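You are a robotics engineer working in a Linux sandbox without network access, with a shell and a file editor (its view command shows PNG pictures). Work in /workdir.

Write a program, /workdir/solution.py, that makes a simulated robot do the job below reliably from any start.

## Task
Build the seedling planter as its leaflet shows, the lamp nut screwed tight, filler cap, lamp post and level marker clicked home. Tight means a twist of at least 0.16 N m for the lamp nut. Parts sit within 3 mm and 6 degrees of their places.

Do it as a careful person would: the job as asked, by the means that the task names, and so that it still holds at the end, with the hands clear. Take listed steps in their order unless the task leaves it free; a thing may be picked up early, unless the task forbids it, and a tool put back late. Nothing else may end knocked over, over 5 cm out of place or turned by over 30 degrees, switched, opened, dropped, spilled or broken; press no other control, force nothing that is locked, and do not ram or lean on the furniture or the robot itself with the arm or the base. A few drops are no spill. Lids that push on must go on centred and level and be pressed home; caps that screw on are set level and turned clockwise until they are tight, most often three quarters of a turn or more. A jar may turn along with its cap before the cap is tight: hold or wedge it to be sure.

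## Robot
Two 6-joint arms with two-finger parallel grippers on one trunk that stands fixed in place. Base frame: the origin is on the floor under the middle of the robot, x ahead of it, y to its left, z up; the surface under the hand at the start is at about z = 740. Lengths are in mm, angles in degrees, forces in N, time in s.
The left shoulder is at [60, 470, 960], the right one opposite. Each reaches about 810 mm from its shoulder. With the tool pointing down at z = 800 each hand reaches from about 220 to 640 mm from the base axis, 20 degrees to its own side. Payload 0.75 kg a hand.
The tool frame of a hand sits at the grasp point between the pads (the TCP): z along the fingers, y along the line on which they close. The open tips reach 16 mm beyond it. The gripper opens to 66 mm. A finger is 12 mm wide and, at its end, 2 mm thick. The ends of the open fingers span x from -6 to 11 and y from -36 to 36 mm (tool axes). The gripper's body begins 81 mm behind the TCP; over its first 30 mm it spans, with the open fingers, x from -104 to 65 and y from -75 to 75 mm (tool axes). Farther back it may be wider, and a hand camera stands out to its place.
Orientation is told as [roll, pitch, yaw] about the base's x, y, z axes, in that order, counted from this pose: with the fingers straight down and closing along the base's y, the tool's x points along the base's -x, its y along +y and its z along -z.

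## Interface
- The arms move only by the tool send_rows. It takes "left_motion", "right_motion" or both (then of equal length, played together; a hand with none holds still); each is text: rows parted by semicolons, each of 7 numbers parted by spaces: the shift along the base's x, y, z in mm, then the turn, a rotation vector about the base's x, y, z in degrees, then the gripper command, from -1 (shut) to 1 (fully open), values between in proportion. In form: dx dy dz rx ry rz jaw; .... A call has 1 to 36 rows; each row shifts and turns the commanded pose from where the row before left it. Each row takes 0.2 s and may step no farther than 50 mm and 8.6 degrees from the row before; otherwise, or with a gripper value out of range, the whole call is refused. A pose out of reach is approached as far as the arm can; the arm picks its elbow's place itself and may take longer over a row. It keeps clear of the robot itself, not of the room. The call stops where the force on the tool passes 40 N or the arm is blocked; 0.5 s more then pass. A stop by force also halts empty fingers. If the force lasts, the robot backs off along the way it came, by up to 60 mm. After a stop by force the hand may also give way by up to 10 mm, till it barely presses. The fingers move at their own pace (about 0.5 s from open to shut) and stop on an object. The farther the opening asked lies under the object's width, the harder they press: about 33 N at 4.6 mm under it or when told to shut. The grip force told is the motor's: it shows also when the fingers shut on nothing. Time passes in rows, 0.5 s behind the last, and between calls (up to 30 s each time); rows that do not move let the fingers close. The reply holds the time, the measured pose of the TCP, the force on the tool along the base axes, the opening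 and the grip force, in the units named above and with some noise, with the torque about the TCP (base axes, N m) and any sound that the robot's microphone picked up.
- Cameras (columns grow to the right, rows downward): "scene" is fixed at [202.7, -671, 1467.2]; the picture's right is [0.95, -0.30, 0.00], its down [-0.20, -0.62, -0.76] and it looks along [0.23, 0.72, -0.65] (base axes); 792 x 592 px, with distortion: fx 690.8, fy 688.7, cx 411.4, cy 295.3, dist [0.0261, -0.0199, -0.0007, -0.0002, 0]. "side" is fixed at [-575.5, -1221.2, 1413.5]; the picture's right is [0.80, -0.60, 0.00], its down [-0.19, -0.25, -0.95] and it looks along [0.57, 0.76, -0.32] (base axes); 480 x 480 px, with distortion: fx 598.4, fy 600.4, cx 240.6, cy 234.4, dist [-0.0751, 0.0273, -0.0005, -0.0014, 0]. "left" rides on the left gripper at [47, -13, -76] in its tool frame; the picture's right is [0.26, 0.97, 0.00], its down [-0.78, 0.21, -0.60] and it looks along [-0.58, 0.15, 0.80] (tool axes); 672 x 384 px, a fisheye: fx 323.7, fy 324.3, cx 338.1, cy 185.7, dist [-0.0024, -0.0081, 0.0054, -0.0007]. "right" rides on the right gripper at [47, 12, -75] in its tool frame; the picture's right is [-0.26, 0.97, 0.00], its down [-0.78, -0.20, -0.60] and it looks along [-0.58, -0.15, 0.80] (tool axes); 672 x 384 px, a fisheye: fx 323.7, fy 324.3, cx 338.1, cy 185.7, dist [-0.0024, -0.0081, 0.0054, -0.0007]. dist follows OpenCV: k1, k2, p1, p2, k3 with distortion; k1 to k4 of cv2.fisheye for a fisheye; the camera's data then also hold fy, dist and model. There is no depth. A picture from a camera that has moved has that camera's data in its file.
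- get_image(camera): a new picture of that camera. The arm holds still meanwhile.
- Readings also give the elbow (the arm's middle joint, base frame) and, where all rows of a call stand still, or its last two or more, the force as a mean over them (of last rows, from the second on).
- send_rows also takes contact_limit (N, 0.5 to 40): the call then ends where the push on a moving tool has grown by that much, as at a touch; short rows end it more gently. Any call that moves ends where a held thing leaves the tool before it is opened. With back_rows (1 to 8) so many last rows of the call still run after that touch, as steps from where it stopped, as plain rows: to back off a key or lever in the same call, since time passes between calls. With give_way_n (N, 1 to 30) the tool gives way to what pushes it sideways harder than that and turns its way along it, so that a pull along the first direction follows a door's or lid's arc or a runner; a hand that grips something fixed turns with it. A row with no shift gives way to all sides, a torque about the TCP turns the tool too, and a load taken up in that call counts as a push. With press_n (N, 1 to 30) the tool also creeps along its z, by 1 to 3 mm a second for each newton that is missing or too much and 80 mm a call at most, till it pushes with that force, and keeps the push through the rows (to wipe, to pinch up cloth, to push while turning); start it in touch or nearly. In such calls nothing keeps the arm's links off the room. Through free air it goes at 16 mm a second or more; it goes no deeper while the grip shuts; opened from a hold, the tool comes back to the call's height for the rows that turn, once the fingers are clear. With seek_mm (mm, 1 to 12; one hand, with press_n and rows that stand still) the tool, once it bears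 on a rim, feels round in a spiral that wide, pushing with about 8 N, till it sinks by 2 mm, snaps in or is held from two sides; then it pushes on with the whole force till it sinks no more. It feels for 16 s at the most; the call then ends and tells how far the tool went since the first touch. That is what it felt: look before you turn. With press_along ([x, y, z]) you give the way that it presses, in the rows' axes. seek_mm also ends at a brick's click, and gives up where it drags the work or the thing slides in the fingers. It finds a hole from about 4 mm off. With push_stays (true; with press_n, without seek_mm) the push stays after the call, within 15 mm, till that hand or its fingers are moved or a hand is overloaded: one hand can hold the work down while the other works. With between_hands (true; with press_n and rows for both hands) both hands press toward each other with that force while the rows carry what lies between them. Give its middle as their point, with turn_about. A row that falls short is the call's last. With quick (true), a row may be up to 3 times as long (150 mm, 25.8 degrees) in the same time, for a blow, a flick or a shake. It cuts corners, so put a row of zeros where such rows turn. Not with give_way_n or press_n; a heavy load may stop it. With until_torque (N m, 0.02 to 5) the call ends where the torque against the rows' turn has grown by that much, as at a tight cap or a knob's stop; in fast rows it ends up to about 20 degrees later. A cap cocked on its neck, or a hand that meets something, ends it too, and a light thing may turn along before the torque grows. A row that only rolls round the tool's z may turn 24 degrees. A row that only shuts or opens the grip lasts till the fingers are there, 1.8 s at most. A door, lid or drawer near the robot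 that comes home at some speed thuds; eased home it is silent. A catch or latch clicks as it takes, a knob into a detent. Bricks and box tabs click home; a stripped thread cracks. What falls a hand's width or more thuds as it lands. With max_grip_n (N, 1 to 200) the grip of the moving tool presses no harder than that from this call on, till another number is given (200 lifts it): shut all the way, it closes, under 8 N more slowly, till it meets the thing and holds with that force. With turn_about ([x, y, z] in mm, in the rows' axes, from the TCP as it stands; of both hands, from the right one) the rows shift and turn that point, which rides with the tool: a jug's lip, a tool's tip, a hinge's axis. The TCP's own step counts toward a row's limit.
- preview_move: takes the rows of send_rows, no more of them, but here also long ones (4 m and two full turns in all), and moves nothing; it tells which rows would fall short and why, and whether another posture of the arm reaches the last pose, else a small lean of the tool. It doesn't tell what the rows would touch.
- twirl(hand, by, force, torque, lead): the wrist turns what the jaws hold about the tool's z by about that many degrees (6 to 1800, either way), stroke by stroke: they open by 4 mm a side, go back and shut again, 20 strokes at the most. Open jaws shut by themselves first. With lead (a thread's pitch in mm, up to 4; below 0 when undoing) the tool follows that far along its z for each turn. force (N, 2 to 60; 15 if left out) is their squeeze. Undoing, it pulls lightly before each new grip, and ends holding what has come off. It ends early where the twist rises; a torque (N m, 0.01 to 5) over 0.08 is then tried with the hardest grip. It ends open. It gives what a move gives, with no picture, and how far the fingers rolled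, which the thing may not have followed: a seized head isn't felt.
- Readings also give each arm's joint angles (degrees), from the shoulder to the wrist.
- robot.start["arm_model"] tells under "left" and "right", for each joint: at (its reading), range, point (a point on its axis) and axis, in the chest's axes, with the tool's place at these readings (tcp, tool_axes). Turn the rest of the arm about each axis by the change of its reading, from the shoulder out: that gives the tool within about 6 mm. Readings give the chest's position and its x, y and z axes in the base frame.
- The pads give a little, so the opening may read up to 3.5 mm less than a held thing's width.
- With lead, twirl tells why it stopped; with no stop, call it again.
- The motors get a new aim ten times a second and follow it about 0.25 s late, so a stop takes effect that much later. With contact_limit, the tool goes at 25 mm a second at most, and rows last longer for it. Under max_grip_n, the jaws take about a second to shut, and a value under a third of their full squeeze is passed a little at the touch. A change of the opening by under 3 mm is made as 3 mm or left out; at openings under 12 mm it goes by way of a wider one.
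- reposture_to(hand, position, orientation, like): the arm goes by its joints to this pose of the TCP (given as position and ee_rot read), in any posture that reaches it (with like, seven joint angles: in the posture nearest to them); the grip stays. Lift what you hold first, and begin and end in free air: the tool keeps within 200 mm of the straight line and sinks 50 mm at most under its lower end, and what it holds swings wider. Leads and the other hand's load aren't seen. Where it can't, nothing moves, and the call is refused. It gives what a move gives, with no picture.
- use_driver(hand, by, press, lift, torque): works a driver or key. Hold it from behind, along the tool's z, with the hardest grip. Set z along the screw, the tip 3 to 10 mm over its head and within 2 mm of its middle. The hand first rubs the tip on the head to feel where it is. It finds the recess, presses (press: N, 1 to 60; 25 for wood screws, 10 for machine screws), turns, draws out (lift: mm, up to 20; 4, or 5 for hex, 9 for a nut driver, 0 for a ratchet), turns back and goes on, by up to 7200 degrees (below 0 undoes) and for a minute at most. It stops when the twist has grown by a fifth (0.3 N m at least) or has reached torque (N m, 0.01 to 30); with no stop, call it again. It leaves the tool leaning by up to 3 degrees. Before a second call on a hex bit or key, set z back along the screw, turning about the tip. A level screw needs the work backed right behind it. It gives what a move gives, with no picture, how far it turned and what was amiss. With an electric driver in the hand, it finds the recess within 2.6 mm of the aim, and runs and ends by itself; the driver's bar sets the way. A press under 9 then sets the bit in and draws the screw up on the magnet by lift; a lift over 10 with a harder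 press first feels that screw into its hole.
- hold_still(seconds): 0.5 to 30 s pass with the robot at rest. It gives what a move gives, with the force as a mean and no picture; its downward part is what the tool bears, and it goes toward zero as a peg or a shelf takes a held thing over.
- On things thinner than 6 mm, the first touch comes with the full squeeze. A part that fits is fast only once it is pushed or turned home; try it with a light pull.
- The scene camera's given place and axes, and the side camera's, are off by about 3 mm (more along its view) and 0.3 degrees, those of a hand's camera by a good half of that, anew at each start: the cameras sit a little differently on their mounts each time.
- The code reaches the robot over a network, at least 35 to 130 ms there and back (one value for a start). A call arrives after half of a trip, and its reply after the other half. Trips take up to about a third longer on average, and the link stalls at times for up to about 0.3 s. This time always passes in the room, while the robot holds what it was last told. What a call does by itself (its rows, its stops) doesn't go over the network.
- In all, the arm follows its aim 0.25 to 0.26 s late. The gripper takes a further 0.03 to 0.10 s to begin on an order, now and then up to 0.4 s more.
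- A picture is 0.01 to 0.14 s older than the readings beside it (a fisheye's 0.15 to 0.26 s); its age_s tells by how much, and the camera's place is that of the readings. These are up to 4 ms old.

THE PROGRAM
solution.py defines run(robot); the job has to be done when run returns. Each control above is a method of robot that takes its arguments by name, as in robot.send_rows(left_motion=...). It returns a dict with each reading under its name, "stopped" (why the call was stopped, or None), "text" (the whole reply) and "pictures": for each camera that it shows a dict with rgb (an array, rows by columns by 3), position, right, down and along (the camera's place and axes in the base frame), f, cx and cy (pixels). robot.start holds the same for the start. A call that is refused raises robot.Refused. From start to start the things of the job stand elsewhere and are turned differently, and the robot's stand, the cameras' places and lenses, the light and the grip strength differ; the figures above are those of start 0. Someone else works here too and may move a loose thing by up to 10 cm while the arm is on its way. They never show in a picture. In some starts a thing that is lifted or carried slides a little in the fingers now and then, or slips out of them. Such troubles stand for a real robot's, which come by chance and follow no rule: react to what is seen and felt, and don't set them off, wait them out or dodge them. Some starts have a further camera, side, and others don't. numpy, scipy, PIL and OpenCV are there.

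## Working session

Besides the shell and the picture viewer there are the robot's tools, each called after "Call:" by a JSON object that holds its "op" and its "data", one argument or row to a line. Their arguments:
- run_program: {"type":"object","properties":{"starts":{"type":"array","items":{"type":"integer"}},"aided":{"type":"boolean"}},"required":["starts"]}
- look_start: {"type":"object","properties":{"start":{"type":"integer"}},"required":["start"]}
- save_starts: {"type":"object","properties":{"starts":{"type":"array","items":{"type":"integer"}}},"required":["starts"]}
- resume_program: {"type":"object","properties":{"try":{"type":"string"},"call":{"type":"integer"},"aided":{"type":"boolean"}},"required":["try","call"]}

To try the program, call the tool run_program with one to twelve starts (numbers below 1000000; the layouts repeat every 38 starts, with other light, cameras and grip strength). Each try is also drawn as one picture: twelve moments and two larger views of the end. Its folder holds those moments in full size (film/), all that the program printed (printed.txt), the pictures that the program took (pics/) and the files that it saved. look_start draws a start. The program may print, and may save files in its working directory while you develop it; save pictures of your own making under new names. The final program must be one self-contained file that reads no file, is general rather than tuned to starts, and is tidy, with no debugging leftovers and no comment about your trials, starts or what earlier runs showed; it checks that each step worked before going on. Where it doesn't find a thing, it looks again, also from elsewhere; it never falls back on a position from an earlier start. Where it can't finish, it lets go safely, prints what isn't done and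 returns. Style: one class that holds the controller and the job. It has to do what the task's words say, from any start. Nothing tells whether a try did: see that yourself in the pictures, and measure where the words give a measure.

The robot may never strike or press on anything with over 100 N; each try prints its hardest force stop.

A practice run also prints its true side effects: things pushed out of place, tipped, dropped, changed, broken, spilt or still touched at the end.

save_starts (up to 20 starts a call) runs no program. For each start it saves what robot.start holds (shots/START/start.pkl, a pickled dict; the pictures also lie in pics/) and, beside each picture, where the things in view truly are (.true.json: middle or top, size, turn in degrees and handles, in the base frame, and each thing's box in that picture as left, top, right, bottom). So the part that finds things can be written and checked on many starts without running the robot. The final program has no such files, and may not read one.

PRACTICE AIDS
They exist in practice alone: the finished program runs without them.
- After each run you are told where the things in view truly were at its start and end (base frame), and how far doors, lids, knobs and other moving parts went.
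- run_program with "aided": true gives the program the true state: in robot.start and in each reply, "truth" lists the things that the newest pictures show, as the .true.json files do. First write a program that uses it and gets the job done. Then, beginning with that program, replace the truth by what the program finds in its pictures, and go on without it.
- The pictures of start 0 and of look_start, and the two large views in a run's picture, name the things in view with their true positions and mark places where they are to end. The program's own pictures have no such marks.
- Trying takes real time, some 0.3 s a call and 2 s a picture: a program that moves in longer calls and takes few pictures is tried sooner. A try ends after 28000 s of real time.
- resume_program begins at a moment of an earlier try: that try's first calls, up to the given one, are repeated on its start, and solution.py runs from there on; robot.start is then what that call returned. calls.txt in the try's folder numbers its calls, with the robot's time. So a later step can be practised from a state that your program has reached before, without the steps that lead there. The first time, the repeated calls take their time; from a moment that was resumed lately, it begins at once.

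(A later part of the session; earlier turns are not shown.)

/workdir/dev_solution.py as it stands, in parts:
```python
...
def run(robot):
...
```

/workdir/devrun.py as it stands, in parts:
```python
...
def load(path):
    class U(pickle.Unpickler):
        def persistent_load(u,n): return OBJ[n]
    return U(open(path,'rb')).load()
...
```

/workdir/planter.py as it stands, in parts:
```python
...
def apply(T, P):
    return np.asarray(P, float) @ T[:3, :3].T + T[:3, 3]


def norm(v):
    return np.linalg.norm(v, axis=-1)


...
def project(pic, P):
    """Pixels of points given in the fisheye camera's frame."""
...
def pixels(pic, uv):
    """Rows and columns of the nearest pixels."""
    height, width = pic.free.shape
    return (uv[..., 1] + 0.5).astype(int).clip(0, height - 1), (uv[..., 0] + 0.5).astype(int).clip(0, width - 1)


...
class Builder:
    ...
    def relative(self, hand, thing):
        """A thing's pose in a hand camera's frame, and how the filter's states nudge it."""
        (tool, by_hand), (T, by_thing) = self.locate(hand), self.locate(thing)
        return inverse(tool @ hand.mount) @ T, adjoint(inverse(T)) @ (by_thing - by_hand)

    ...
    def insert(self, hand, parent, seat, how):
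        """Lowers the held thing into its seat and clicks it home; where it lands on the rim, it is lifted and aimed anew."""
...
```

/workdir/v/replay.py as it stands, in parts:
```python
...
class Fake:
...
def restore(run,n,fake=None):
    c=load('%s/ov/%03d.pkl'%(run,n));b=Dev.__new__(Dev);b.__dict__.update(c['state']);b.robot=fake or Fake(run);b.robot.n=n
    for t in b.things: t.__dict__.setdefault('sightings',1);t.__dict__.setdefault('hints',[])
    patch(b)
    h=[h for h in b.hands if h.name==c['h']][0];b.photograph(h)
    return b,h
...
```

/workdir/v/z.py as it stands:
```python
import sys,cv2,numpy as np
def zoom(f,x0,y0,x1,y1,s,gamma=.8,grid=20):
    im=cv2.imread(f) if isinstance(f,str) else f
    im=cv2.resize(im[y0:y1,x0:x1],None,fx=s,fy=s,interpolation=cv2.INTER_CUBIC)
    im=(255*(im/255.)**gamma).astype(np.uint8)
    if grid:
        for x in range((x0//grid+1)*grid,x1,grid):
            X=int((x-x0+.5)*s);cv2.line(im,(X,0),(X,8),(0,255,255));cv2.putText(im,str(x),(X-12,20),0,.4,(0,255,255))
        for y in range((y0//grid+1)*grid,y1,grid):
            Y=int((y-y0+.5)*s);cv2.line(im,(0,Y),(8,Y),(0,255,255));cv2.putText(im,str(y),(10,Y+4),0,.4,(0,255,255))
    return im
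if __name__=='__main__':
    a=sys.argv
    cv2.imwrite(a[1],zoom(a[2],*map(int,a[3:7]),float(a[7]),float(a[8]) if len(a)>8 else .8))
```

View /workdir/v/a.png

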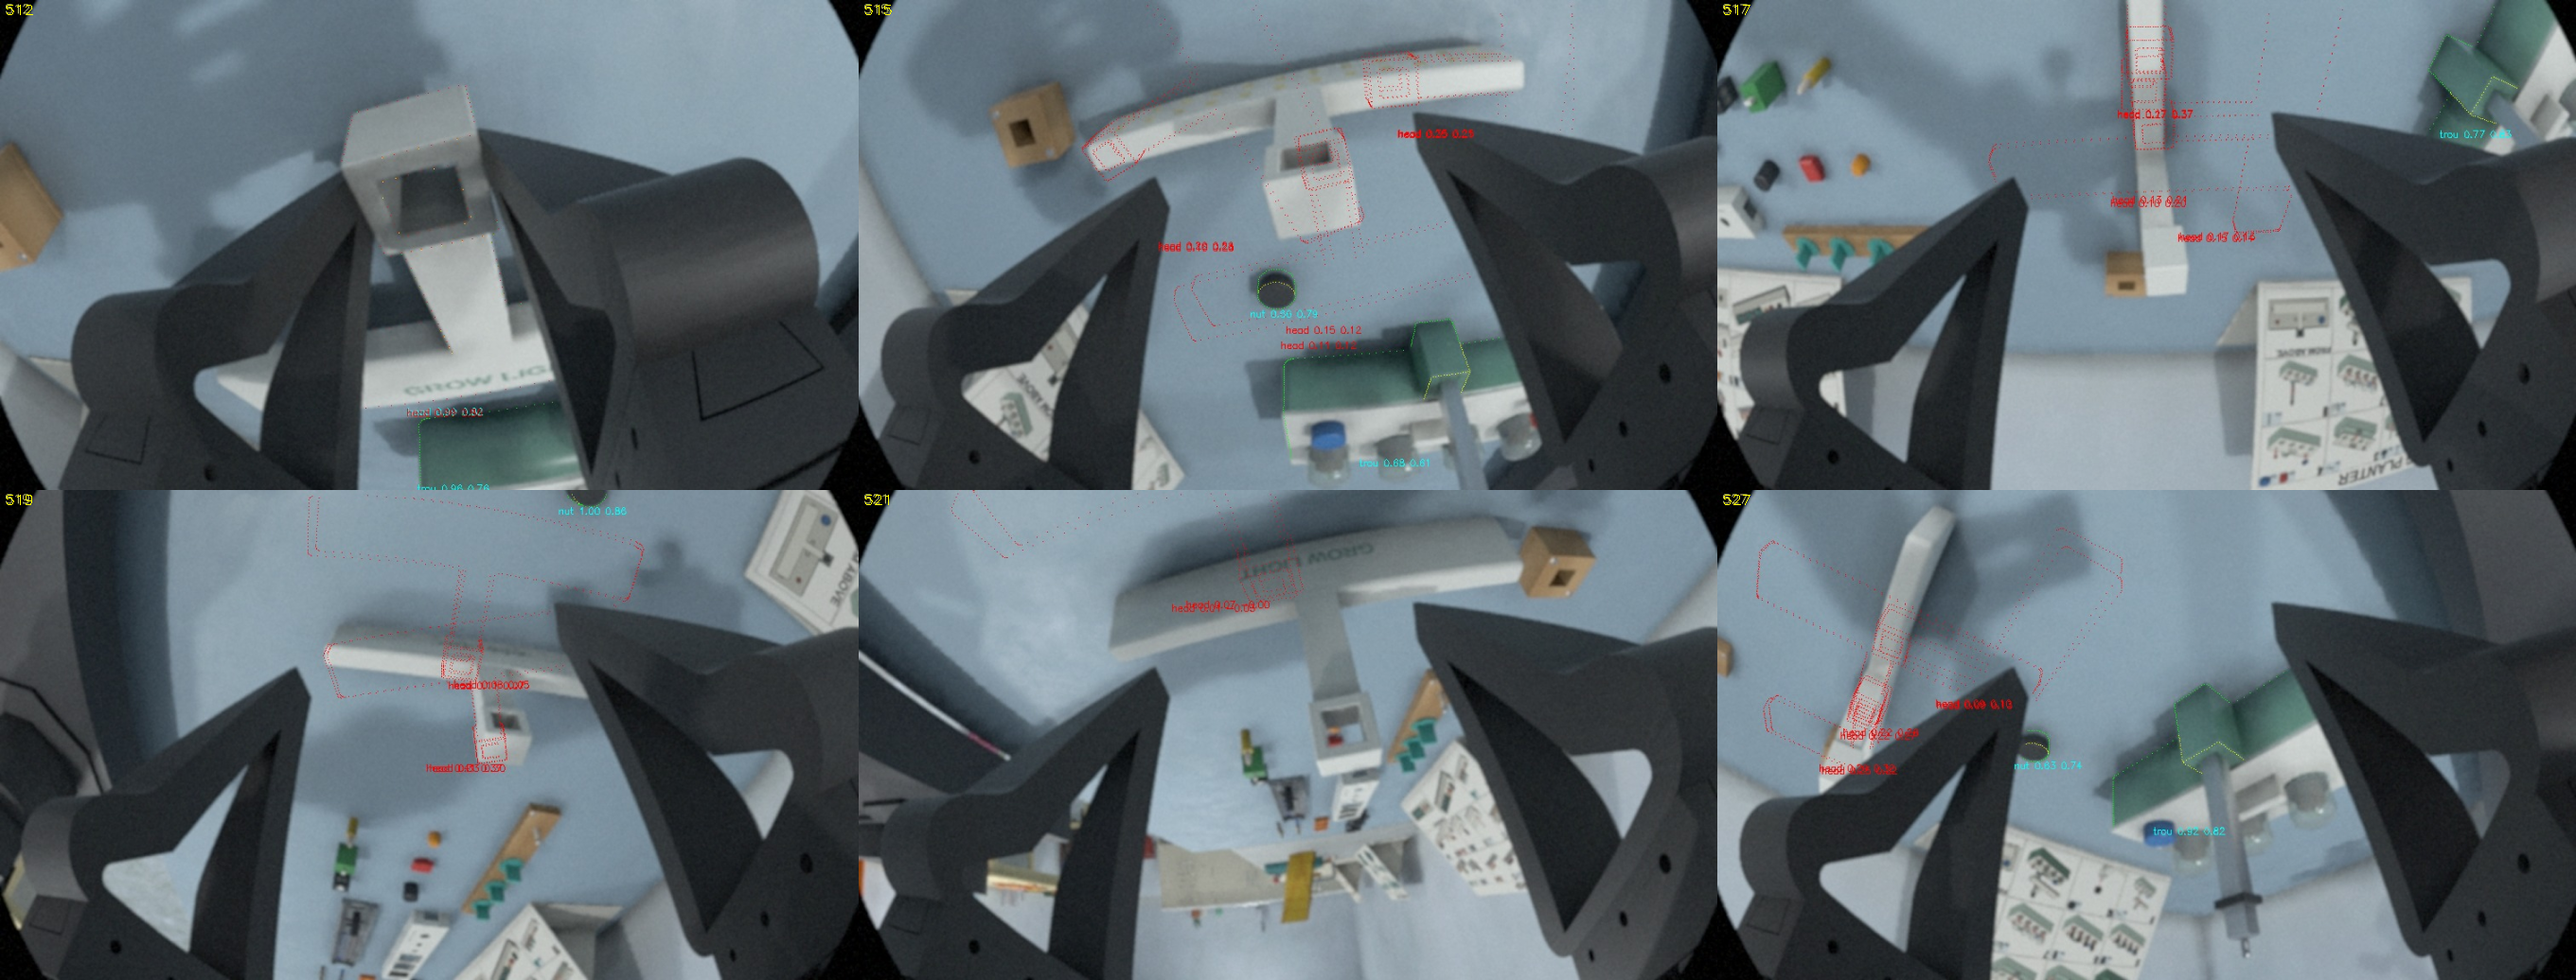

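```bash
cd /workdir; cat src/2_eye.py; sed -n 1,400p src/1_geo.py | grep -n "^def \|^[A-Z_]* =" 
```

```text
# ---------------------------------------------------------------- pictures

MOUNT = frame((47.23, -12.4, -75.65), Rotation.from_matrix(
    [[0.256, -0.7758, -0.5767], [0.9667, 0.2054, 0.1527], [0, -0.5966, 0.8025]]).as_matrix())
MOUNTS = {'left': MOUNT, 'right': np.diag([1, -1, 1, 1.0]) @ MOUNT @ np.diag([-1, 1, 1, 1.0])}
# A finger in the tool's frame, y counted outward from its pad: two convex hulls, and three sharp edges.
FINGER_HULLS = [np.array([(-1.2, 0, 16), (9, 0, 16.3), (-1.2, 2.4, 16), (8.5, 2.4, 16), (-28, 7.5, -60), (22, 6, -47),
                          (21.5, 26, -45), (-28, 26, -60), (22, 6, -66), (22, 26, -66)]),
                np.array([(x, y, z) for y in (4.5, 25.5)
                          for x, z in ((22, -43), (29, -46), (32, -51), (31, -57), (24, -61), (22, -72), (0, -66))])]
FINGER_EDGES = [((-2.39, 0.32, 12.6), (-20.83, 5.38, -39), 30), ((9.28, 3.83, 12.5), (16.47, 18.31, -22.5), 24),
                ((7.8, 0.13, 16.23), (1.2, 0, 15.97), 8)]


def project(pic, P):
    """Pixels of points given in the fisheye camera's frame."""
    k = pic.dist
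    r = np.hypot(P[..., 0], P[..., 1]) + 1e-9
    t = np.minimum(np.arctan2(r, P[..., 2]), 1.6)
    t2 = t * t
    bent = t * (1 + t2 * (k[0] + t2 * (k[1] + t2 * (k[2] + t2 * k[3]))))
    return P[..., :2] * (bent / r)[..., None] * pic.focal + pic.centre


def rays(pic, uv):
    """Unit rays of pixels, in the camera's frame."""
    m = (uv - pic.centre) / pic.focal
    for _ in range(3):
        t = norm(m)[:, None] + 1e-9
        P = np.c_[m * np.sin(t) / t, np.cos(t)]
        m = m + (uv - project(pic, P)) / pic.focal
    return P


def pixels(pic, uv):
    """Rows and columns of the nearest pixels."""
    height, width = pic.free.shape
    return (uv[..., 1] + 0.5).astype(int).clip(0, height - 1), (uv[..., 0] + 0.5).astype(int).clip(0, width - 1)


def picture(data, mount, gap):
    """A hand camera's reply, with the pixels that neither the fingers nor the lens's rim hide."""
    rgb = np.asarray(data['rgb']) + np.float32(3)
    pic = Bag(rgb=rgb, focal=np.array([data['f'], data['fy']]), centre=np.array([data['cx'], data['cy']]),
              dist=np.array(data['dist']))
    rows, columns = np.indices(rgb.shape[:2])
    mask = (np.hypot(columns - pic.centre[0], rows - pic.centre[1]) > 345).astype(np.uint8)
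    mask[[0, -1]] = mask[:, [0, -1]] = 1
    t = np.linspace(0, 1, 7)[:, None, None, None]
    for side in (1, -1):
        for hull in FINGER_HULLS:
            P = apply(inverse(mount), (hull + [0, gap / 2, 0]) * [1, side, 1])
            lines = project(pic, P[:, None] + t * (P - P[:, None])).round().astype(np.int32)
            for a, b, c in itertools.combinations(range(len(P)), 3):
                cv2.fillPoly(mask, [np.vstack([lines[:, a, b], lines[:, b, c], lines[:, c, a]])], 1)
    pic.free = cv2.dilate(mask, np.ones((7, 7), np.uint8)) == 0
    return pic


def table_colour(pic, about, reach):
    """Log brightness, redness and greenness of the lit table top, sought within reach of about; None if little is seen."""
    tint = np.log(cv2.GaussianBlur(pic.rgb, (0, 0), 1.5)[pic.free][::3]) @ TO_TINT.T
    tint = tint[(abs(tint[:, 1:] - about[1:]) < reach).all(1) & (tint[:, 0] > 3.9)]
    if len(tint) < 2500:
        return None
    counts, bins = np.histogram(tint[:, 1], 110, (-0.8, 0.3))
    tint = tint[abs(tint[:, 1] - bins[np.convolve(counts, np.ones(5), 'same').argmax()] - 0.005) < 0.04]
    return np.median(tint[tint[:, 0] >= np.median(tint[:, 0])], 0) if len(tint) else None


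def develop(pic, table):
    """Adds the picture's colours, balanced on the table top, and each pixel's chance of being each colour."""
    rgb = pic.rgb / np.float32(np.exp(np.linalg.solve(TO_TINT, table)))
    pic.linear = cv2.GaussianBlur(rgb, (0, 0), 0.7) @ TO_TINT.T
    tint = cv2.split(np.log(cv2.GaussianBlur(rgb, (0, 0), 1.1)) @ TO_TINT.T)
    odds = np.zeros((len(COLOURS), *pic.free.shape), np.float32)
    for i in range(STEEL):
        miss = sum(((layer - float(m)) / float(s)) ** 2 for layer, m, s in zip(tint, TINTS[i], SPREADS[i]))
        odds[i] = 1 / float(SPREADS[i].prod()) / np.square(np.square(1 + miss / 10) * (1 + miss / 10))
    pic.chance = odds / (odds.sum(0) + 0.5)
    pic.chance[STEEL] = pic.chance[COLOURS.index('white')] + pic.chance[COLOURS.index('clear')]


def visible_edges(pic, model, pose, others=()):
    """The seen edges of a model at pose (camera's frame) and the colours on both sides; others are (model, pose)."""
    eye = inverse(pose)[:3, 3]
    c = contour(model, eye)
    uv = project(pic, apply(pose, c.P))
    start = c.P + c.lift
    bare = np.flatnonzero(c.seen)
    bare = bare[pierced(model, start[bare], eye) == 0]
    i = bare[pic.free[pixels(pic, uv[bare])]]
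    end = start + 300 * unit(c.P - eye)
    behind = np.zeros(len(start), int)
    for other, place in others:
        there = inverse(place) @ pose
        i = i[pierced(other, apply(there, start[i]), apply(there, eye)) == 0]
        hit = other.colours[pierced(other, apply(there, start[i]), apply(there, end[i]))]
        behind[i] = np.where(hit > 0, hit, behind[i])
    hit = model.colours[pierced(model, start[i], end[i])]
    inner, outer = model.colours[c.part[i]], np.where(hit > 0, hit, behind[i])
    return placed(pic, pose, Bag(P=c.P[i], across=c.across[i], inner=inner, outer=outer, outline=c.outline[i],
                                 border=c.outline[i] & (inner != outer), share=len(i) / max(len(bare), 1)))


def placed(pic, pose, edges):
    """Gives edges their pixels and normals at pose, and how far each moves along its normal with a nudge of the pose."""
    P, across = apply(pose, edges.P), edges.across @ pose[:3, :3].T
    edges.uv = project(pic, P)
    slope = (project(pic, P[:, None] + 0.01 * np.eye(3)) - edges.uv[:, None]) / 0.01
    along = np.einsum('nij,ni->nj', slope, np.cross(across, P))
    normal = unit(np.c_[-along[:, 1], along[:, 0]])
    edges.normal = normal * np.sign(np.einsum('nij,ni,nj->n', slope, across, normal))[:, None]
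    moves = np.einsum('nij,nj->ni', slope, edges.normal) @ pose[:3, :3]
    edges.moves = np.c_[moves, np.cross(edges.P, moves)]
    return edges


def find_edges(pic, edges, reach):
    """How far along its normal each edge truly lies (pixels), and how clear it is (0 to 1)."""
    steps = np.arange(-reach - 1.5, reach + 1.6, 0.5)
    side = np.c_[-edges.normal[:, 1], edges.normal[:, 0]][:, None]
    spots = edges.uv[:, None] + steps[:, None] * edges.normal[:, None]
    line = sum(cv2.remap(pic.linear, (spots + k * side).astype(np.float32), None, cv2.INTER_LINEAR,
                         borderMode=cv2.BORDER_REPLICATE) for k in (-1.2, 0, 1.2)) / 3
    drop = line[:, :-4] - line[:, 4:]
    light = np.exp(TINTS[:, :1])
    colours = np.c_[light, light * TINTS[:, 1:]]
    key = unit((colours[edges.inner] - colours[edges.outer]) * [0.12, 0.6, 1]) * [0.3, 0.8, 1]
    plain = ~edges.border | (edges.inner == STEEL)
    # Among other parts the shade washes colours out, so there the step in brightness counts by itself too.
    shaded = 0.2 * drop[..., 0] * np.sign(key[:, :1]) * (edges.outer[:, None] > 0)
    strength = np.where(plain[:, None], 0.25 * abs(drop[..., 0]), np.maximum((drop * key[:, None]).sum(2), shaded))
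    a, b, c = strength[:, :-2], strength[:, 1:-1], strength[:, 2:]
    score = ((b >= a) & (b > c)) * np.clip(b, 0, 0.06) * np.exp(-0.5 * (steps[3:-3] / (0.6 * reach)) ** 2)
    rows, best = np.arange(len(score)), score.argmax(1)
    a, b, c = a[rows, best], b[rows, best], c[rows, best]
    offset = steps[3:-3][best] + 0.25 * np.clip((a - c) / (a - 2 * b + c - 1e-9), -1, 1)
    return offset, (score[rows, best] > 0) * np.clip((b - 0.008) / 0.04, 0, 1) * np.where(plain, 0.5, 1)


def contrast(pic, edges, chosen, shifts, depth):
    """For each shift (pixels): how well the chosen edges part their own colour from the rest, from -1 to 1."""
    i = np.flatnonzero(chosen & (edges.inner != STEEL))
    i = i[::len(i) // 90 + 1]
    inside, outside = (pixels(pic, edges.uv[i] + shifts[:, None] + k * depth * edges.normal[i]) for k in (-1, 1))
    step = pic.chance[(edges.inner[i], *inside)] - pic.chance[(edges.inner[i], *outside)]
    return (step * pic.free[inside] * pic.free[outside]).sum(1) / max(len(i), 1)


def fit(pic, model, pose, spread, others, farthest):
    """Fits a model to the picture from pose (camera's frame), whose nudge has the covariance spread, within farthest pixels.

    Gives the pose found, what the picture alone tells about a nudge of it, and how well it fits; None if out of view.
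    """
    edges = visible_edges(pic, model, pose, others)
    if edges.border.sum() < 10:
        return None
    doubt = min(3 * np.sqrt(((edges.moves @ spread) * edges.moves).sum(1).max()), farthest)
    move = np.zeros(6)
    if doubt > 4:
        steps = np.linspace(-1, 1, 2 * int(min(doubt, 18)) + 1) * min(doubt, 70)
        shifts = np.stack(np.meshgrid(steps, steps), -1).reshape(-1, 2)
        score = contrast(pic, edges, edges.border, shifts, 1 + steps[1] - steps[0]) - 0.15 * (norm(shifts) / doubt) ** 2
        weighted = edges.moves.T * 5 / len(edges.P)
        move = spread @ np.linalg.solve(np.eye(6) + weighted @ edges.moves @ spread,
                                        weighted @ edges.normal @ shifts[score.argmax()])
    first = min(doubt, 4 + 40 * model.size / norm(apply(pose, model.middle)), 14)
    for k, reach in enumerate([r for r in (14, 10, 7, 5) if r <= first] + [4, 3, 2, 2]):
        found = pose @ nudge(move)
        if doubt > 4 and (k == 0 or reach == 3):
            edges = visible_edges(pic, model, found, others)
            if edges.border.sum() < 10:
                return None
        offset, clear = find_edges(pic, placed(pic, found, edges), reach)
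        weight = clear / (1 + (3 * offset / reach) ** 2) ** 2 / max(0.5, reach / 3) ** 2
        # The last column lets the whole outline swell, as blur and errors of the model make it seem to.
        swell = edges.outline * (0.25 + 0.1 * norm(edges.moves[:, :3]))
        moves = np.c_[edges.moves, swell]
        sums = (moves.T * weight) @ np.c_[moves, offset]
        sums = sums[:6] - np.outer(sums[:6, 6], sums[6]) / (sums[6, 6] + 1)
        weights, pull = sums[:, :6], sums[:, 7]
        move = spread @ np.linalg.solve(np.eye(6) + weights @ spread, pull + weights @ move)
    close = (abs(offset) < 0.8 + 0.25 * norm(edges.moves[:, :3])) & (clear > 0.1)
    # Borders in the shade of other parts may not show, so those against the table can vouch for the fit alone.
    score, support, parting = max((close[chosen].mean() + max(parting, 0) / 2, close[chosen].mean(), parting)
                                  for chosen in (edges.border, edges.border & (edges.outer == 0))
                                  if chosen.sum() >= min(20, edges.border.sum())
                                  for parting in contrast(pic, edges, chosen, np.zeros((1, 2)), 2.5))
    return Bag(pose=found, weights=weights, pull=pull, edges=edges, count=edges.border.sum(), share=edges.share,
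               support=support, contrast=parting, score=score, hits=(close & (abs(offset) < 1)).sum(), doubt=doubt)


def fit_mount(pic, mount, gap):
    """The camera's true pose on the tool, from the open fingers' edges in its picture."""
    P = np.vstack([np.linspace(a, b, n) for a, b, n in FINGER_EDGES])
    along = np.vstack([np.tile(np.subtract(b, a), (n, 1)) for a, b, n in FINGER_EDGES])
    P, along, out = (np.vstack([v, v * [1, -1, 1]]) for v in (P + [0, gap / 2, 0], along, P - [4, 2, 0]))
    across = np.cross(along, P - mount[:3, 3])
    black = np.full(len(P), COLOURS.index('black'))
    edges = Bag(P=P, across=unit(across * (across * out).sum(1)[:, None]), inner=black, outer=0 * black, border=black > 0)
    prior = np.diag(np.array([1.5, 1.5, 1.8, 0.002, 0.002, 0.002]) ** -2.0)
    move = np.zeros(6)
    for reach in (16, 14, 10, 6, 4, 3, 2, 2):
        found = mount @ nudge(move)
        offset, clear = find_edges(pic, placed(pic, inverse(found), edges), reach)
        moves = -edges.moves @ adjoint(found)
        weighted = moves.T * clear / (1 + (2 * offset / reach) ** 2) ** 2 / max(0.7, reach / 4) ** 2
        move = move + np.linalg.solve(weighted @ moves + prior, weighted @ offset - prior @ move)
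    return mount @ nudge(move)


def silhouette(pic, model, pose):
    """About the pixels that a model covers at pose (camera's frame), with a margin."""
    covered, uv = np.zeros(pic.free.shape, np.uint8), project(pic, apply(pose, model.P)).astype(np.int32)
    for part in np.unique(model.part):
        cv2.fillConvexPoly(covered, cv2.convexHull(uv[model.part == part]), 1)
    return cv2.dilate(covered, np.ones((5, 5), np.uint8)) > 0


def grain(pic):
    """The direction of the edge at each pixel, as a doubled angle, so that it is the same in any light."""
    level = np.log(cv2.GaussianBlur(pic.rgb, (0, 0), 1.2) + np.float32(8))
    slope = cv2.Sobel(level, -1, 1, 0) + 1j * cv2.Sobel(level, -1, 0, 1)
    doubled = (slope * slope).sum(2) / ((abs(slope) ** 2).sum(2) + 0.15)
    return np.dstack([doubled.real, doubled.imag]).astype(np.float32)


def unmoved(before, now):
    """Whether a patch of an earlier picture's grain fits the present grain best where it was."""
    fits = cv2.matchTemplate(np.pad(now, ((12, 12), (12, 12), (0, 0))), before, cv2.TM_CCORR)
    return fits[11:14, 11:14].max() >= max(fits.max(), 0.35 * (before ** 2).sum())


def patches(pic, camera, chance, height, cell, swell):
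    """The likely pixels, cast onto a level plane: the middles of the cells of each connected patch."""
    rows, columns = np.nonzero(cv2.blur(chance, (3, 3))[::2, ::2] > 0.55)
    sight = rays(pic, 2.0 * np.c_[columns, rows]) @ camera[:3, :3].T
    sight = sight[sight[:, 2] < -0.3]
    spots = camera[:2, 3] + sight[:, :2] * ((height - camera[2, 3]) / sight[:, 2:])
    grid = np.zeros((np.ptp(WORK_AREA, axis=0) // cell + 1).astype(int), np.uint8)
    grid[tuple(((spots[within(spots, WORK_AREA)] - WORK_AREA[0]) // cell).astype(int).T)] = 1
    count, labels = cv2.connectedComponents(cv2.dilate(grid, np.ones((2 * swell + 1,) * 2, np.uint8)))
    return [(np.argwhere(labels == k) + 0.5) * cell + WORK_AREA[0] for k in range(1, count)
            if 0.15 < grid[labels == k].sum() / 100]


def guesses(pic, camera, model, rests, unknown):
    """Poses on the table, the likeliest first, at which the model's outline would bound its colours among unknown.

    They start from its first part, unless that is upright steel, which mirrors the table.
    """
    first = 1 + (model.colours[1] == STEEL and lean_of(rests[0]) < 1)
    body = model.parts[first - 1]
    seed, size = (body.lo + body.hi) / 2, norm(body.hi - body.lo) / 2
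    cell = np.clip(min(size / 10, (body.hi - body.lo)[0] / 4), 2, 9)
    own = pic.chance[np.unique(model.colours)[1:]].sum(0)
    found = []
    for spots in patches(pic, camera, pic.chance[model.colours[first]] * unknown, apply(rests[0], seed)[2], cell, 2):
        spots = spots[::len(spots) // 900 + 1]
        for rest in rests:
            shifts = np.c_[spots - apply(rest, seed)[:2], np.zeros(len(spots))]
            eye = apply(inverse(rest), camera[:3, 3] - np.median(shifts, 0))
            c = contour(model, eye)
            i = np.flatnonzero(c.outline & c.seen & ((model.colours[c.part] != STEEL) | (c.part == first)))
            i = i[::len(i) // 90 + 1]
            start, sight = c.P[i] + c.lift[i], 300 * unit(c.P[i] - eye)
            i = i[pierced(model, start, start - sight) + pierced(model, start, start + sight) == 0]
            inside, outside = (pixels(pic, project(pic, apply(inverse(camera), shifts[:, None] + apply(rest, P))))
                               for P in (c.P[i] - cell * c.across[i], c.P[i] + cell * c.across[i]))
            step = np.where(pic.free[inside] & pic.free[outside], own[inside] * unknown[inside] - own[outside], 0.15)
            score = step.sum(1) / max(len(i), 1)
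            found += [(score[k], frame(shifts[k]) @ rest) for k in np.argsort(-score)[:40] if score[k] > 0.3]
    poses = []
    for _, pose in sorted(found, key=lambda entry: -entry[0]):
        if all(norm(apply(pose, seed) - apply(p, seed)) > size or np.trace(p[:3, :3].T @ pose[:3, :3]) < 0.9 for p in poses):
            poses.append(pose)
    return poses[:6]


def within(P, area):
    return ((P[..., :2] > area[0]) & (P[..., :2] < area[1])).all(-1)


16:TABLE = 740.0
17:DEGREE = math.pi / 180
18:UP = np.array([0.0, 0.0, 1.0])
19:QUADRANTS = np.array([(-1, -1), (-1, 1), (1, -1), (1, 1)])
24:def skew(v):
28:def turn(v):
33:def frame(p=(0, 0, 0), R=None):
41:def upright(x, y, z=TABLE, yaw=0.0):
45:def nudge(v):
50:def inverse(T):
54:def difference(A, B):
60:def adjoint(T):
68:def apply(T, P):
72:def norm(v):
76:def unit(v):
80:def yaw_of(T):
84:def lean_of(T):
89:def wrap(angle, period=360.0):
93:def pointing(yaw, tilt):
101:COLOURS = ['table', 'white', 'black', 'brown', 'blue', 'red', 'green', 'clear', 'wood', 'steel']
102:TINTS = np.array([(-0.1, 0, 0), (0.25, 0.24, -0.015), (-1.15, 0.08, -0.01), (-0.8, 0.6, -0.01), (-0.4, -0.85, 0.07),
105:SPREADS = np.array([(0.3, 0.032, 0.018), (0.3, 0.05, 0.022), (0.35, 0.09, 0.05), (0.35, 0.15, 0.045), (0.35, 0.3, 0.08),
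107:STEEL = COLOURS.index('steel')
108:TO_TINT = np.array([(1 / 3, 1 / 3, 1 / 3), (1, 0, -1), (-0.5, 1, -0.5)], np.float32)
111:def lathe(colour, profile, at=(0, 0), core=(0, 0)):
120:def rod(colour, radius, z, at=(0, 0), bevel=0.0):
124:def block(colour, half, z, at=(0, 0), bevel=0.0):
129:def filled(parts, P):
142:def distance(parts, P):
157:def ring(part, radius):
172:def shape(*parts, bulk=()):
207:def obstacle(model, pose):
211:def contour(model, eye):
233:def pierced(model, A, B):
```

```bash
cd /workdir; cat v/replay.py; sed -n 60,250p src/1_geo.py
```

```text
"""offline re-look: usage run call... ; uses saved state before/after"""
import sys;sys.path.insert(0,'/workdir')
from devrun import *
import glob
from PIL import Image
class Fake:
    def __init__(s,run):
        s.run=run;s.log={l['n']:l for l in pickle.load(open(run+'/log.pkl','rb'))};s.n=0
        files=sorted([f for f in glob.glob(run+'/pics/*.png') if 'left' in f or 'right' in f],key=lambda f:int(os.path.basename(f).split('_')[0]))
        calls=[n for n in sorted(s.log) if s.log[n]['name']=='get_image' and s.log[n]['kw']['camera'] in('left','right')]
        s.files=dict(zip(calls,files[-len(calls):]))
    def get_image(s,camera):
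        l=s.log[s.n];p=dict(l['pic'][camera]);assert camera in s.files[s.n]
        p['rgb']=np.array(Image.open(s.files[s.n]).convert('RGB'));return {'pictures':{camera:p}}
def restore(run,n,fake=None):
    c=load('%s/ov/%03d.pkl'%(run,n));b=Dev.__new__(Dev);b.__dict__.update(c['state']);b.robot=fake or Fake(run);b.robot.n=n
    for t in b.things: t.__dict__.setdefault('sightings',1);t.__dict__.setdefault('hints',[])
    patch(b)
    h=[h for h in b.hands if h.name==c['h']][0];b.photograph(h)
    return b,h
def zoom(pic,uv,size=360,gain=1.5,extra=None,pad=.65):
    c=(uv.min(0)+uv.max(0))/2;h=np.ptp(uv,axis=0).max()*pad;k=size/2/h
    im=cv2.warpAffine((255*np.clip(pic.rgb[:,:,::-1]/255*gain,0,1)**.8).astype(np.uint8),np.array([[k,0,size/2-k*c[0]],[0,k,size/2-k*c[1]]]),(size,size),flags=cv2.INTER_CUBIC)
    for u in (uv-c)*k+size/2: cv2.circle(im,(int(round(u[0])),int(round(u[1]))),1,(0,0,255),-1)
    if extra is not None:
        for u in (extra-c)*k+size/2: cv2.circle(im,(int(round(u[0])),int(round(u[1]))),1,(0,255,0),-1)
    return im
def adjoint(T):
    """Carries a small nudge from T's frame to its parent's."""
    A = np.zeros((6, 6))
    A[:3, :3] = A[3:, 3:] = T[:3, :3]
    A[:3, 3:] = skew(T[:3, 3]) @ T[:3, :3]
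    return A


def apply(T, P):
    return np.asarray(P, float) @ T[:3, :3].T + T[:3, 3]


def norm(v):
    return np.linalg.norm(v, axis=-1)


def unit(v):
    return v / (norm(v)[..., None] + 1e-12)


def yaw_of(T):
    return math.atan2(T[1, 0], T[0, 0]) / DEGREE


def lean_of(T):
    """The angle between a pose's z and its parent's, in degrees."""
    return math.acos(np.clip(T[2, 2], -1, 1)) / DEGREE


def wrap(angle, period=360.0):
    return (angle + period / 2) % period - period / 2


def pointing(yaw, tilt):
    """The tool's orientation, its fingers swung from straight down toward yaw by tilt."""
    return frame(R=turn((0, 0, yaw * DEGREE)) @ turn((0, (180 - tilt) * DEGREE, 0)))


# ---------------------------------------------------------------- shapes

# Per colour: log brightness, log red/blue and log greenness, each against the table top; then their spreads.
COLOURS = ['table', 'white', 'black', 'brown', 'blue', 'red', 'green', 'clear', 'wood', 'steel']
TINTS = np.array([(-0.1, 0, 0), (0.25, 0.24, -0.015), (-1.15, 0.08, -0.01), (-0.8, 0.6, -0.01), (-0.4, -0.85, 0.07),
                  (-0.4, 1.25, -0.45), (-0.3, -0.03, 0.19), (-0.05, 0.11, 0.012), (-0.2, 0.9, 0.05),
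                  (-0.15, 0.08, -0.01)])
SPREADS = np.array([(0.3, 0.032, 0.018), (0.3, 0.05, 0.022), (0.35, 0.09, 0.05), (0.35, 0.15, 0.045), (0.35, 0.3, 0.08),
                    (0.4, 0.35, 0.2), (0.4, 0.08, 0.07), (0.25, 0.035, 0.02), (0.35, 0.2, 0.06), (0.3, 0.04, 0.02)])
STEEL = COLOURS.index('steel')
TO_TINT = np.array([(1 / 3, 1 / 3, 1 / 3), (1, 0, -1), (-0.5, 1, -0.5)], np.float32)


def lathe(colour, profile, at=(0, 0), core=(0, 0)):
    """A body, or with colour None a hollow: a rising profile of (radius, height, bevel) swept round a rectangle."""
    profile = np.array([(*row, 0)[:3] for row in profile], float)
    at, core = np.array(at, float), np.array(core, float)
    half = core + profile[:, 0].max()
    return Bag(colour=colour, profile=profile, at=at, core=core,
               lo=np.r_[at - half, profile[0, 1]], hi=np.r_[at + half, profile[-1, 1]])


def rod(colour, radius, z, at=(0, 0), bevel=0.0):
    return lathe(colour, [(radius, z[0]), (radius, z[1], bevel)], at)


def block(colour, half, z, at=(0, 0), bevel=0.0):
    corner = max(bevel, 0.2)
    return lathe(colour, [(corner, z[0], bevel), (corner, z[1], bevel)], at, np.subtract(half, corner))


def filled(parts, P):
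    """For each point the number (from 1) of the part that it lies in, else 0."""
    out = np.zeros(P.shape[:-1], int)
    x, y, z = P[..., 0], P[..., 1], P[..., 2]
    for i, part in enumerate(parts):
        lo, hi = part.lo, part.hi
        hit = (z > lo[2]) & (z < hi[2]) & (x > lo[0]) & (x < hi[0]) & (y > lo[1]) & (y < hi[1])
        off = np.maximum(abs(np.c_[x[hit], y[hit]] - part.at) - part.core, 0)
        hit[hit] = np.hypot(*off.T) < np.interp(z[hit], part.profile[:, 1], part.profile[:, 0])
        out[hit] = i + 1 if part.colour else 0
    return out


def distance(parts, P):
    """About how far each point lies outside the parts; hollows are open upward."""
    out = np.full(len(P), np.inf)
    for part in parts:
        off = abs(P[:, :2] - part.at) - part.core
        side = np.hypot(*np.maximum(off, 0).T) + np.minimum(off.max(1), 0) - part.profile[:, 0].max()
        below = part.lo[2] - P[:, 2]
        if part.colour:
            end = np.maximum(below, P[:, 2] - part.hi[2])
            out = np.minimum(out, np.hypot(np.maximum(side, 0), np.maximum(end, 0)) + np.clip(side, end, None).clip(None, 0))
        else:
            out = np.maximum(out, -np.maximum(side, below))
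    return out


def ring(part, radius):
    """Points round a part at that radius from its core, and their outward directions."""
    t = np.linspace(0, 2 * np.pi, int(np.clip(radius * 4.5, 20, 44)) * (radius > 2.5), endpoint=False) + 0.05
    out = [np.c_[np.cos(t), np.sin(t)]]
    points = [np.sign(out[0]) * part.core]
    for a, b in ((0, 1), (1, 0)):
        n = int(min(part.core[b] / 1.2, 12 + part.core[b] / 5))
        along = np.outer((np.arange(n) * 2 + 1 - n) / max(n, 1), np.eye(2)[b] * part.core)
        for side in (-1, 1):
            out.append(np.tile(np.eye(2)[a] * side, (n, 1)))
            points.append(out[-1] * part.core + along)
    out = np.vstack(out)
    return part.at + np.vstack(points) + radius * out, out


def shape(*parts, bulk=()):
    """A thing's model: its parts, those of their edges that lie on its surface, and their flanks; bulk is only kept clear of."""
    edges, flanks = [], []
    for i, part in enumerate(parts):
        rz = part.profile[:, :2]
        steps = np.diff(np.vstack([[-1, rz[0, 1]], rz, [-1, rz[-1, 1]]]), axis=0)
        faces = unit(np.c_[steps[:, 1], -steps[:, 0]])
        for k, (radius, z, bevel) in enumerate(part.profile):
            P, out = ring(part, radius)
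            one = np.ones((len(P), 1))
            if faces[k] @ faces[k + 1] < 0.9:
                edges.append(np.c_[P, z * one, out * faces[k, 0], one * faces[k, 1],
                                   out * faces[k + 1, 0], one * faces[k + 1, 1], bevel * one])
            if k and part.colour and steps[k, 1] > 4:
                free = rz[k - 1, 1] + part.profile[k - 1, 2], z - bevel
                n = int(min((free[1] - free[0]) / 2.2, 30)) + 1
                for height in np.linspace(*free, 2 * n + 1)[1::2]:
                    for corner in np.unique(QUADRANTS * np.sign(part.core), axis=0):
                        flanks.append([*(part.at + corner * part.core), np.interp(height, rz[:, 1], rz[:, 0]), height,
                                       *faces[k], *corner, i])
    E = np.vstack(edges)
    around = QUADRANTS[:, :1] * E[:, None, 3:6] + QUADRANTS[:, 1:] * E[:, None, 6:9]
    inside = filled(parts, E[:, None, :3] + 0.3 * around)
    colours = np.array([0] + [COLOURS.index(p.colour or 'table') for p in parts])
    count = (inside > 0).sum(1)
    seam = (count == 3) & np.array([len(set(c)) > 2 for c in colours[inside]])
    keep = (count == 1) | seam
    E, inside, seam = E[keep], inside[keep], seam[keep]
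    signs = np.where(seam[:, None], QUADRANTS[inside.argmin(1)], -QUADRANTS[inside.argmax(1)])
    lo, hi = np.min([p.lo for p in parts], 0), np.max([p.hi for p in parts], 0)
    return Bag(parts=parts, solids=(*parts, *bulk), colours=colours, lo=lo, hi=hi, middle=(lo + hi) / 2, size=norm(hi - lo) / 2,
               P=E[:, :3], n1=E[:, 3:6] * signs[:, :1], n2=E[:, 6:9] * signs[:, 1:], bevel=E[:, 9] * ~seam, seam=seam,
               part=inside.max(1), flanks=np.tile(flanks, (2, 1)))


def obstacle(model, pose):
    return model, inverse(pose), apply(pose, model.middle)


def contour(model, eye):
    """The model's edges as seen from eye (in its own frame), hidden ones included."""
    view = unit(eye - model.P)
    a, b = (model.n1 * view).sum(1), (model.n2 * view).sum(1)
    outline = (a * b < 0) & ~model.seam
    across = unit(np.cross(np.cross(model.n1, model.n2), view))
    middle = unit(model.n1 + model.n2)
    across *= np.where((across * middle).sum(1) < 0, -1, 1)[:, None]
    bulge = np.where(outline[:, None], across, middle)
    P = model.P + model.bevel[:, None] * (bulge - model.n1 - model.n2)
    x, y, r, z, nr, nz, cx, cy, part = model.flanks.T
    cos = (r + nz / nr * (z - eye[2])) / (np.hypot(eye[0] - x, eye[1] - y) + 1e-6)
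    t = np.arctan2(eye[1] - y, eye[0] - x) + np.arccos(np.clip(cos, -1, 1)) * np.repeat([-1, 1], len(x) // 2)
    c, s = np.cos(t), np.sin(t)
    normal = np.c_[nr * c, nr * s, nz]
    crease = (np.minimum(a, b) > 0.06) & (model.bevel < 1.6)
    return Bag(P=np.vstack([P, np.c_[x + r * c, y + r * s, z]]), across=np.vstack([across, normal]),
               lift=np.vstack([0.6 * bulge + 0.5 * model.bevel[:, None] * middle, 0.6 * normal]),
               outline=np.r_[outline, np.ones(len(x), bool)], part=np.r_[model.part, part.astype(int) + 1],
               seen=np.r_[outline | crease, (abs(cos) < 0.97) & (c * cx >= 0) & (s * cy >= 0)])


def pierced(model, A, B):
    """For the lines from the points A to B: the first part of the model that each meets (from 1), else 0."""
    d = B - A + 1e-9
    t0, t1 = (model.lo - A) / d, (model.hi - A) / d
    near = np.clip(np.minimum(t0, t1).max(1), 0, 1)
    far = np.clip(np.maximum(t0, t1).min(1), 0, 1)
    hit = np.flatnonzero(far > near)
    out = np.zeros(len(A), int)
    if len(hit):
        n = int(np.clip(model.size, 20, 56))
        t = near[hit, None] + (far - near)[hit, None] * ((np.arange(n) + 0.5) / n) ** 1.3
        inside = filled(model.parts, A[hit, None] + t[..., None] * d[hit, None])
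        out[hit] = inside[np.arange(len(hit)), (inside > 0).argmax(1)]
    return out
```

```bash
cd /workdir; cat > v/t59.py <<'EOF'
import sys;sys.path.insert(0,'/workdir')
from v.replay import *
def stat(pic,pose):
    P=np.array([(x,y,18.3) for x in range(-110,111,2) for y in range(-103,-96,2)],float)
    at=pixels(pic,project(pic,apply(pose,P)));rgb=np.log(pic.rgb[at]);g=rgb[:,1]-rgb[:,0];free=pic.free[at]
    mid=abs(P[:,0])<40;end=abs(P[:,0])>55
    if (free&mid).sum()<40 or (free&end).sum()<40: return None
    return g[free&mid].mean()-g[free&end].mean(),free[mid].mean()
def go(run):
    out=[];fake=Fake(run);k=0
    for f in sorted(glob.glob(run+'/ov/*.pkl')):
        n=int(f[-7:-4])
        if 40<n<480 and n%7: continue
        st=load(f)['state'];t=[t for t in st['things'] if t.name=='head'][0]
        if not t.seen or t.parent: continue
        b,h=restore(run,n,fake);t=b.the('head');pose=b.relative(h,t)[0];s=stat(b.pic,pose)
        if s: out.append('%.0f:%.3f(%.1f)'%(norm(apply(pose,(0,-100,18))),*s))
        if len(out)>5: break
    return run[-3:]+' '+' '.join(out)
if __name__=='__main__':
    import multiprocessing as mp
    for r in mp.Pool(2).imap(go,sorted(glob.glob('runs/051_*')+glob.glob('runs/046_*'))): print(r,flush=True)
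EOF
time OMP_NUM_THREADS=1 python v/t59.py; python v/z.py v/a.png $(python - <<'EOF'
import sys;sys.path.insert(0,'/workdir')
from v.replay import *
print(Fake('runs/051_start148').files[515])
EOF
) 160 20 540 200 4
```

```text
127 493:0.039(1.0) 365:0.030(1.0) 367:0.040(1.0) 301:0.028(1.0) 349:0.030(0.3) 388:0.023(0.4)
128 403:0.012(1.0) 343:0.024(1.0) 342:0.034(1.0) 300:0.027(1.0) 342:0.024(0.7) 323:0.010(1.0)
129 383:0.018(1.0) 337:0.023(0.4) 329:0.007(1.0) 291:0.015(1.0) 344:0.024(1.0) 369:0.024(0.8)
130 521:0.014(1.0) 362:0.039(1.0) 286:0.013(1.0) 324:0.019(1.0) 290:0.022(0.8) 341:0.021(1.0)
131 524:0.028(1.0) 380:0.032(0.5) 384:0.025(0.9) 300:0.021(1.0) 194:0.022(1.0)
132 402:0.033(1.0) 372:0.035(1.0) 289:0.024(1.0) 350:0.029(0.3) 430:0.019(0.9) 362:0.020(1.0)
133 399:0.034(1.0) 338:0.028(0.6) 326:0.010(1.0) 287:0.029(1.0) 349:0.023(0.5) 416:0.025(0.7)
134 409:0.028(1.0) 351:0.034(1.0) 352:0.042(1.0) 285:0.024(1.0) 360:0.024(0.7) 401:0.022(0.8)
135 405:0.023(1.0) 357:0.044(0.6) 361:0.042(1.0) 287:0.018(1.0) 341:0.025(1.0) 285:0.008(0.7)
136 463:0.013(1.0) 360:0.047(1.0) 287:0.030(1.0) 350:0.023(0.5) 330:0.039(0.3) 338:0.022(1.0)
137 414:0.040(1.0) 352:0.022(0.7) 369:0.040(1.0) 302:0.030(1.0) 412:0.026(1.0) 390:0.029(0.6)
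138 403:0.017(1.0) 379:0.016(1.0) 312:0.005(0.9) 300:0.026(1.0) 350:0.029(1.0) 376:-0.024(1.0)
139 424:0.030(1.0) 375:0.045(1.0) 376:0.038(1.0) 295:0.026(1.0) 373:0.027(0.3) 422:0.027(1.0)
140 426:0.032(1.0) 384:0.031(1.0) 381:0.032(1.0) 403:0.033(0.7) 421:0.027(1.0) 283:0.029(0.3)
141 389:0.030(1.0) 328:0.028(0.9) 335:0.033(1.0) 302:0.027(0.7) 368:0.025(0.6) 428:0.035(0.5)
142 393:0.042(1.0) 371:0.040(1.0) 290:0.031(1.0) 356:0.024(0.4) 530:0.019(0.5) 193:0.038(0.7)
143 493:0.004(1.0) 342:0.018(1.0) 300:0.024(1.0) 336:0.021(0.8) 195:0.043(1.0) 255:0.031(0.9)
144 422:0.034(1.0) 369:0.041(1.0) 290:0.021(1.0) 317:0.024(0.7) 425:0.029(0.9) 304:0.033(0.5)
145 508:0.040(1.0) 355:0.045(0.7) 363:0.044(1.0) 287:0.023(1.0) 359:0.028(0.3) 155:0.046(1.0)
146 434:0.024(1.0) 357:0.018(1.0) 364:0.050(1.0) 302:0.028(1.0) 347:0.025(0.4) 192:0.019(0.9)
147 345:0.023(1.0) 342:0.026(0.3) 332:0.021(1.0) 299:0.026(1.0) 365:0.023(0.4) 414:0.026(1.0)
148 351:0.038(1.0) 285:0.023(1.0) 164:0.041(0.7) 184:0.007(0.6) 282:0.028(0.9) 280:0.026(0.8)
149 517:0.030(1.0) 367:0.038(1.0) 368:0.041(1.0) 304:0.028(0.5) 467:0.027(0.8) 450:0.030(1.0)
150 431:0.018(1.0) 337:0.020(0.5) 328:0.004(1.0) 288:0.020(1.0) 411:0.023(0.9) 471:0.019(1.0)
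real	0m6.094s
user	0m10.332s
sys	0m0.588s
```

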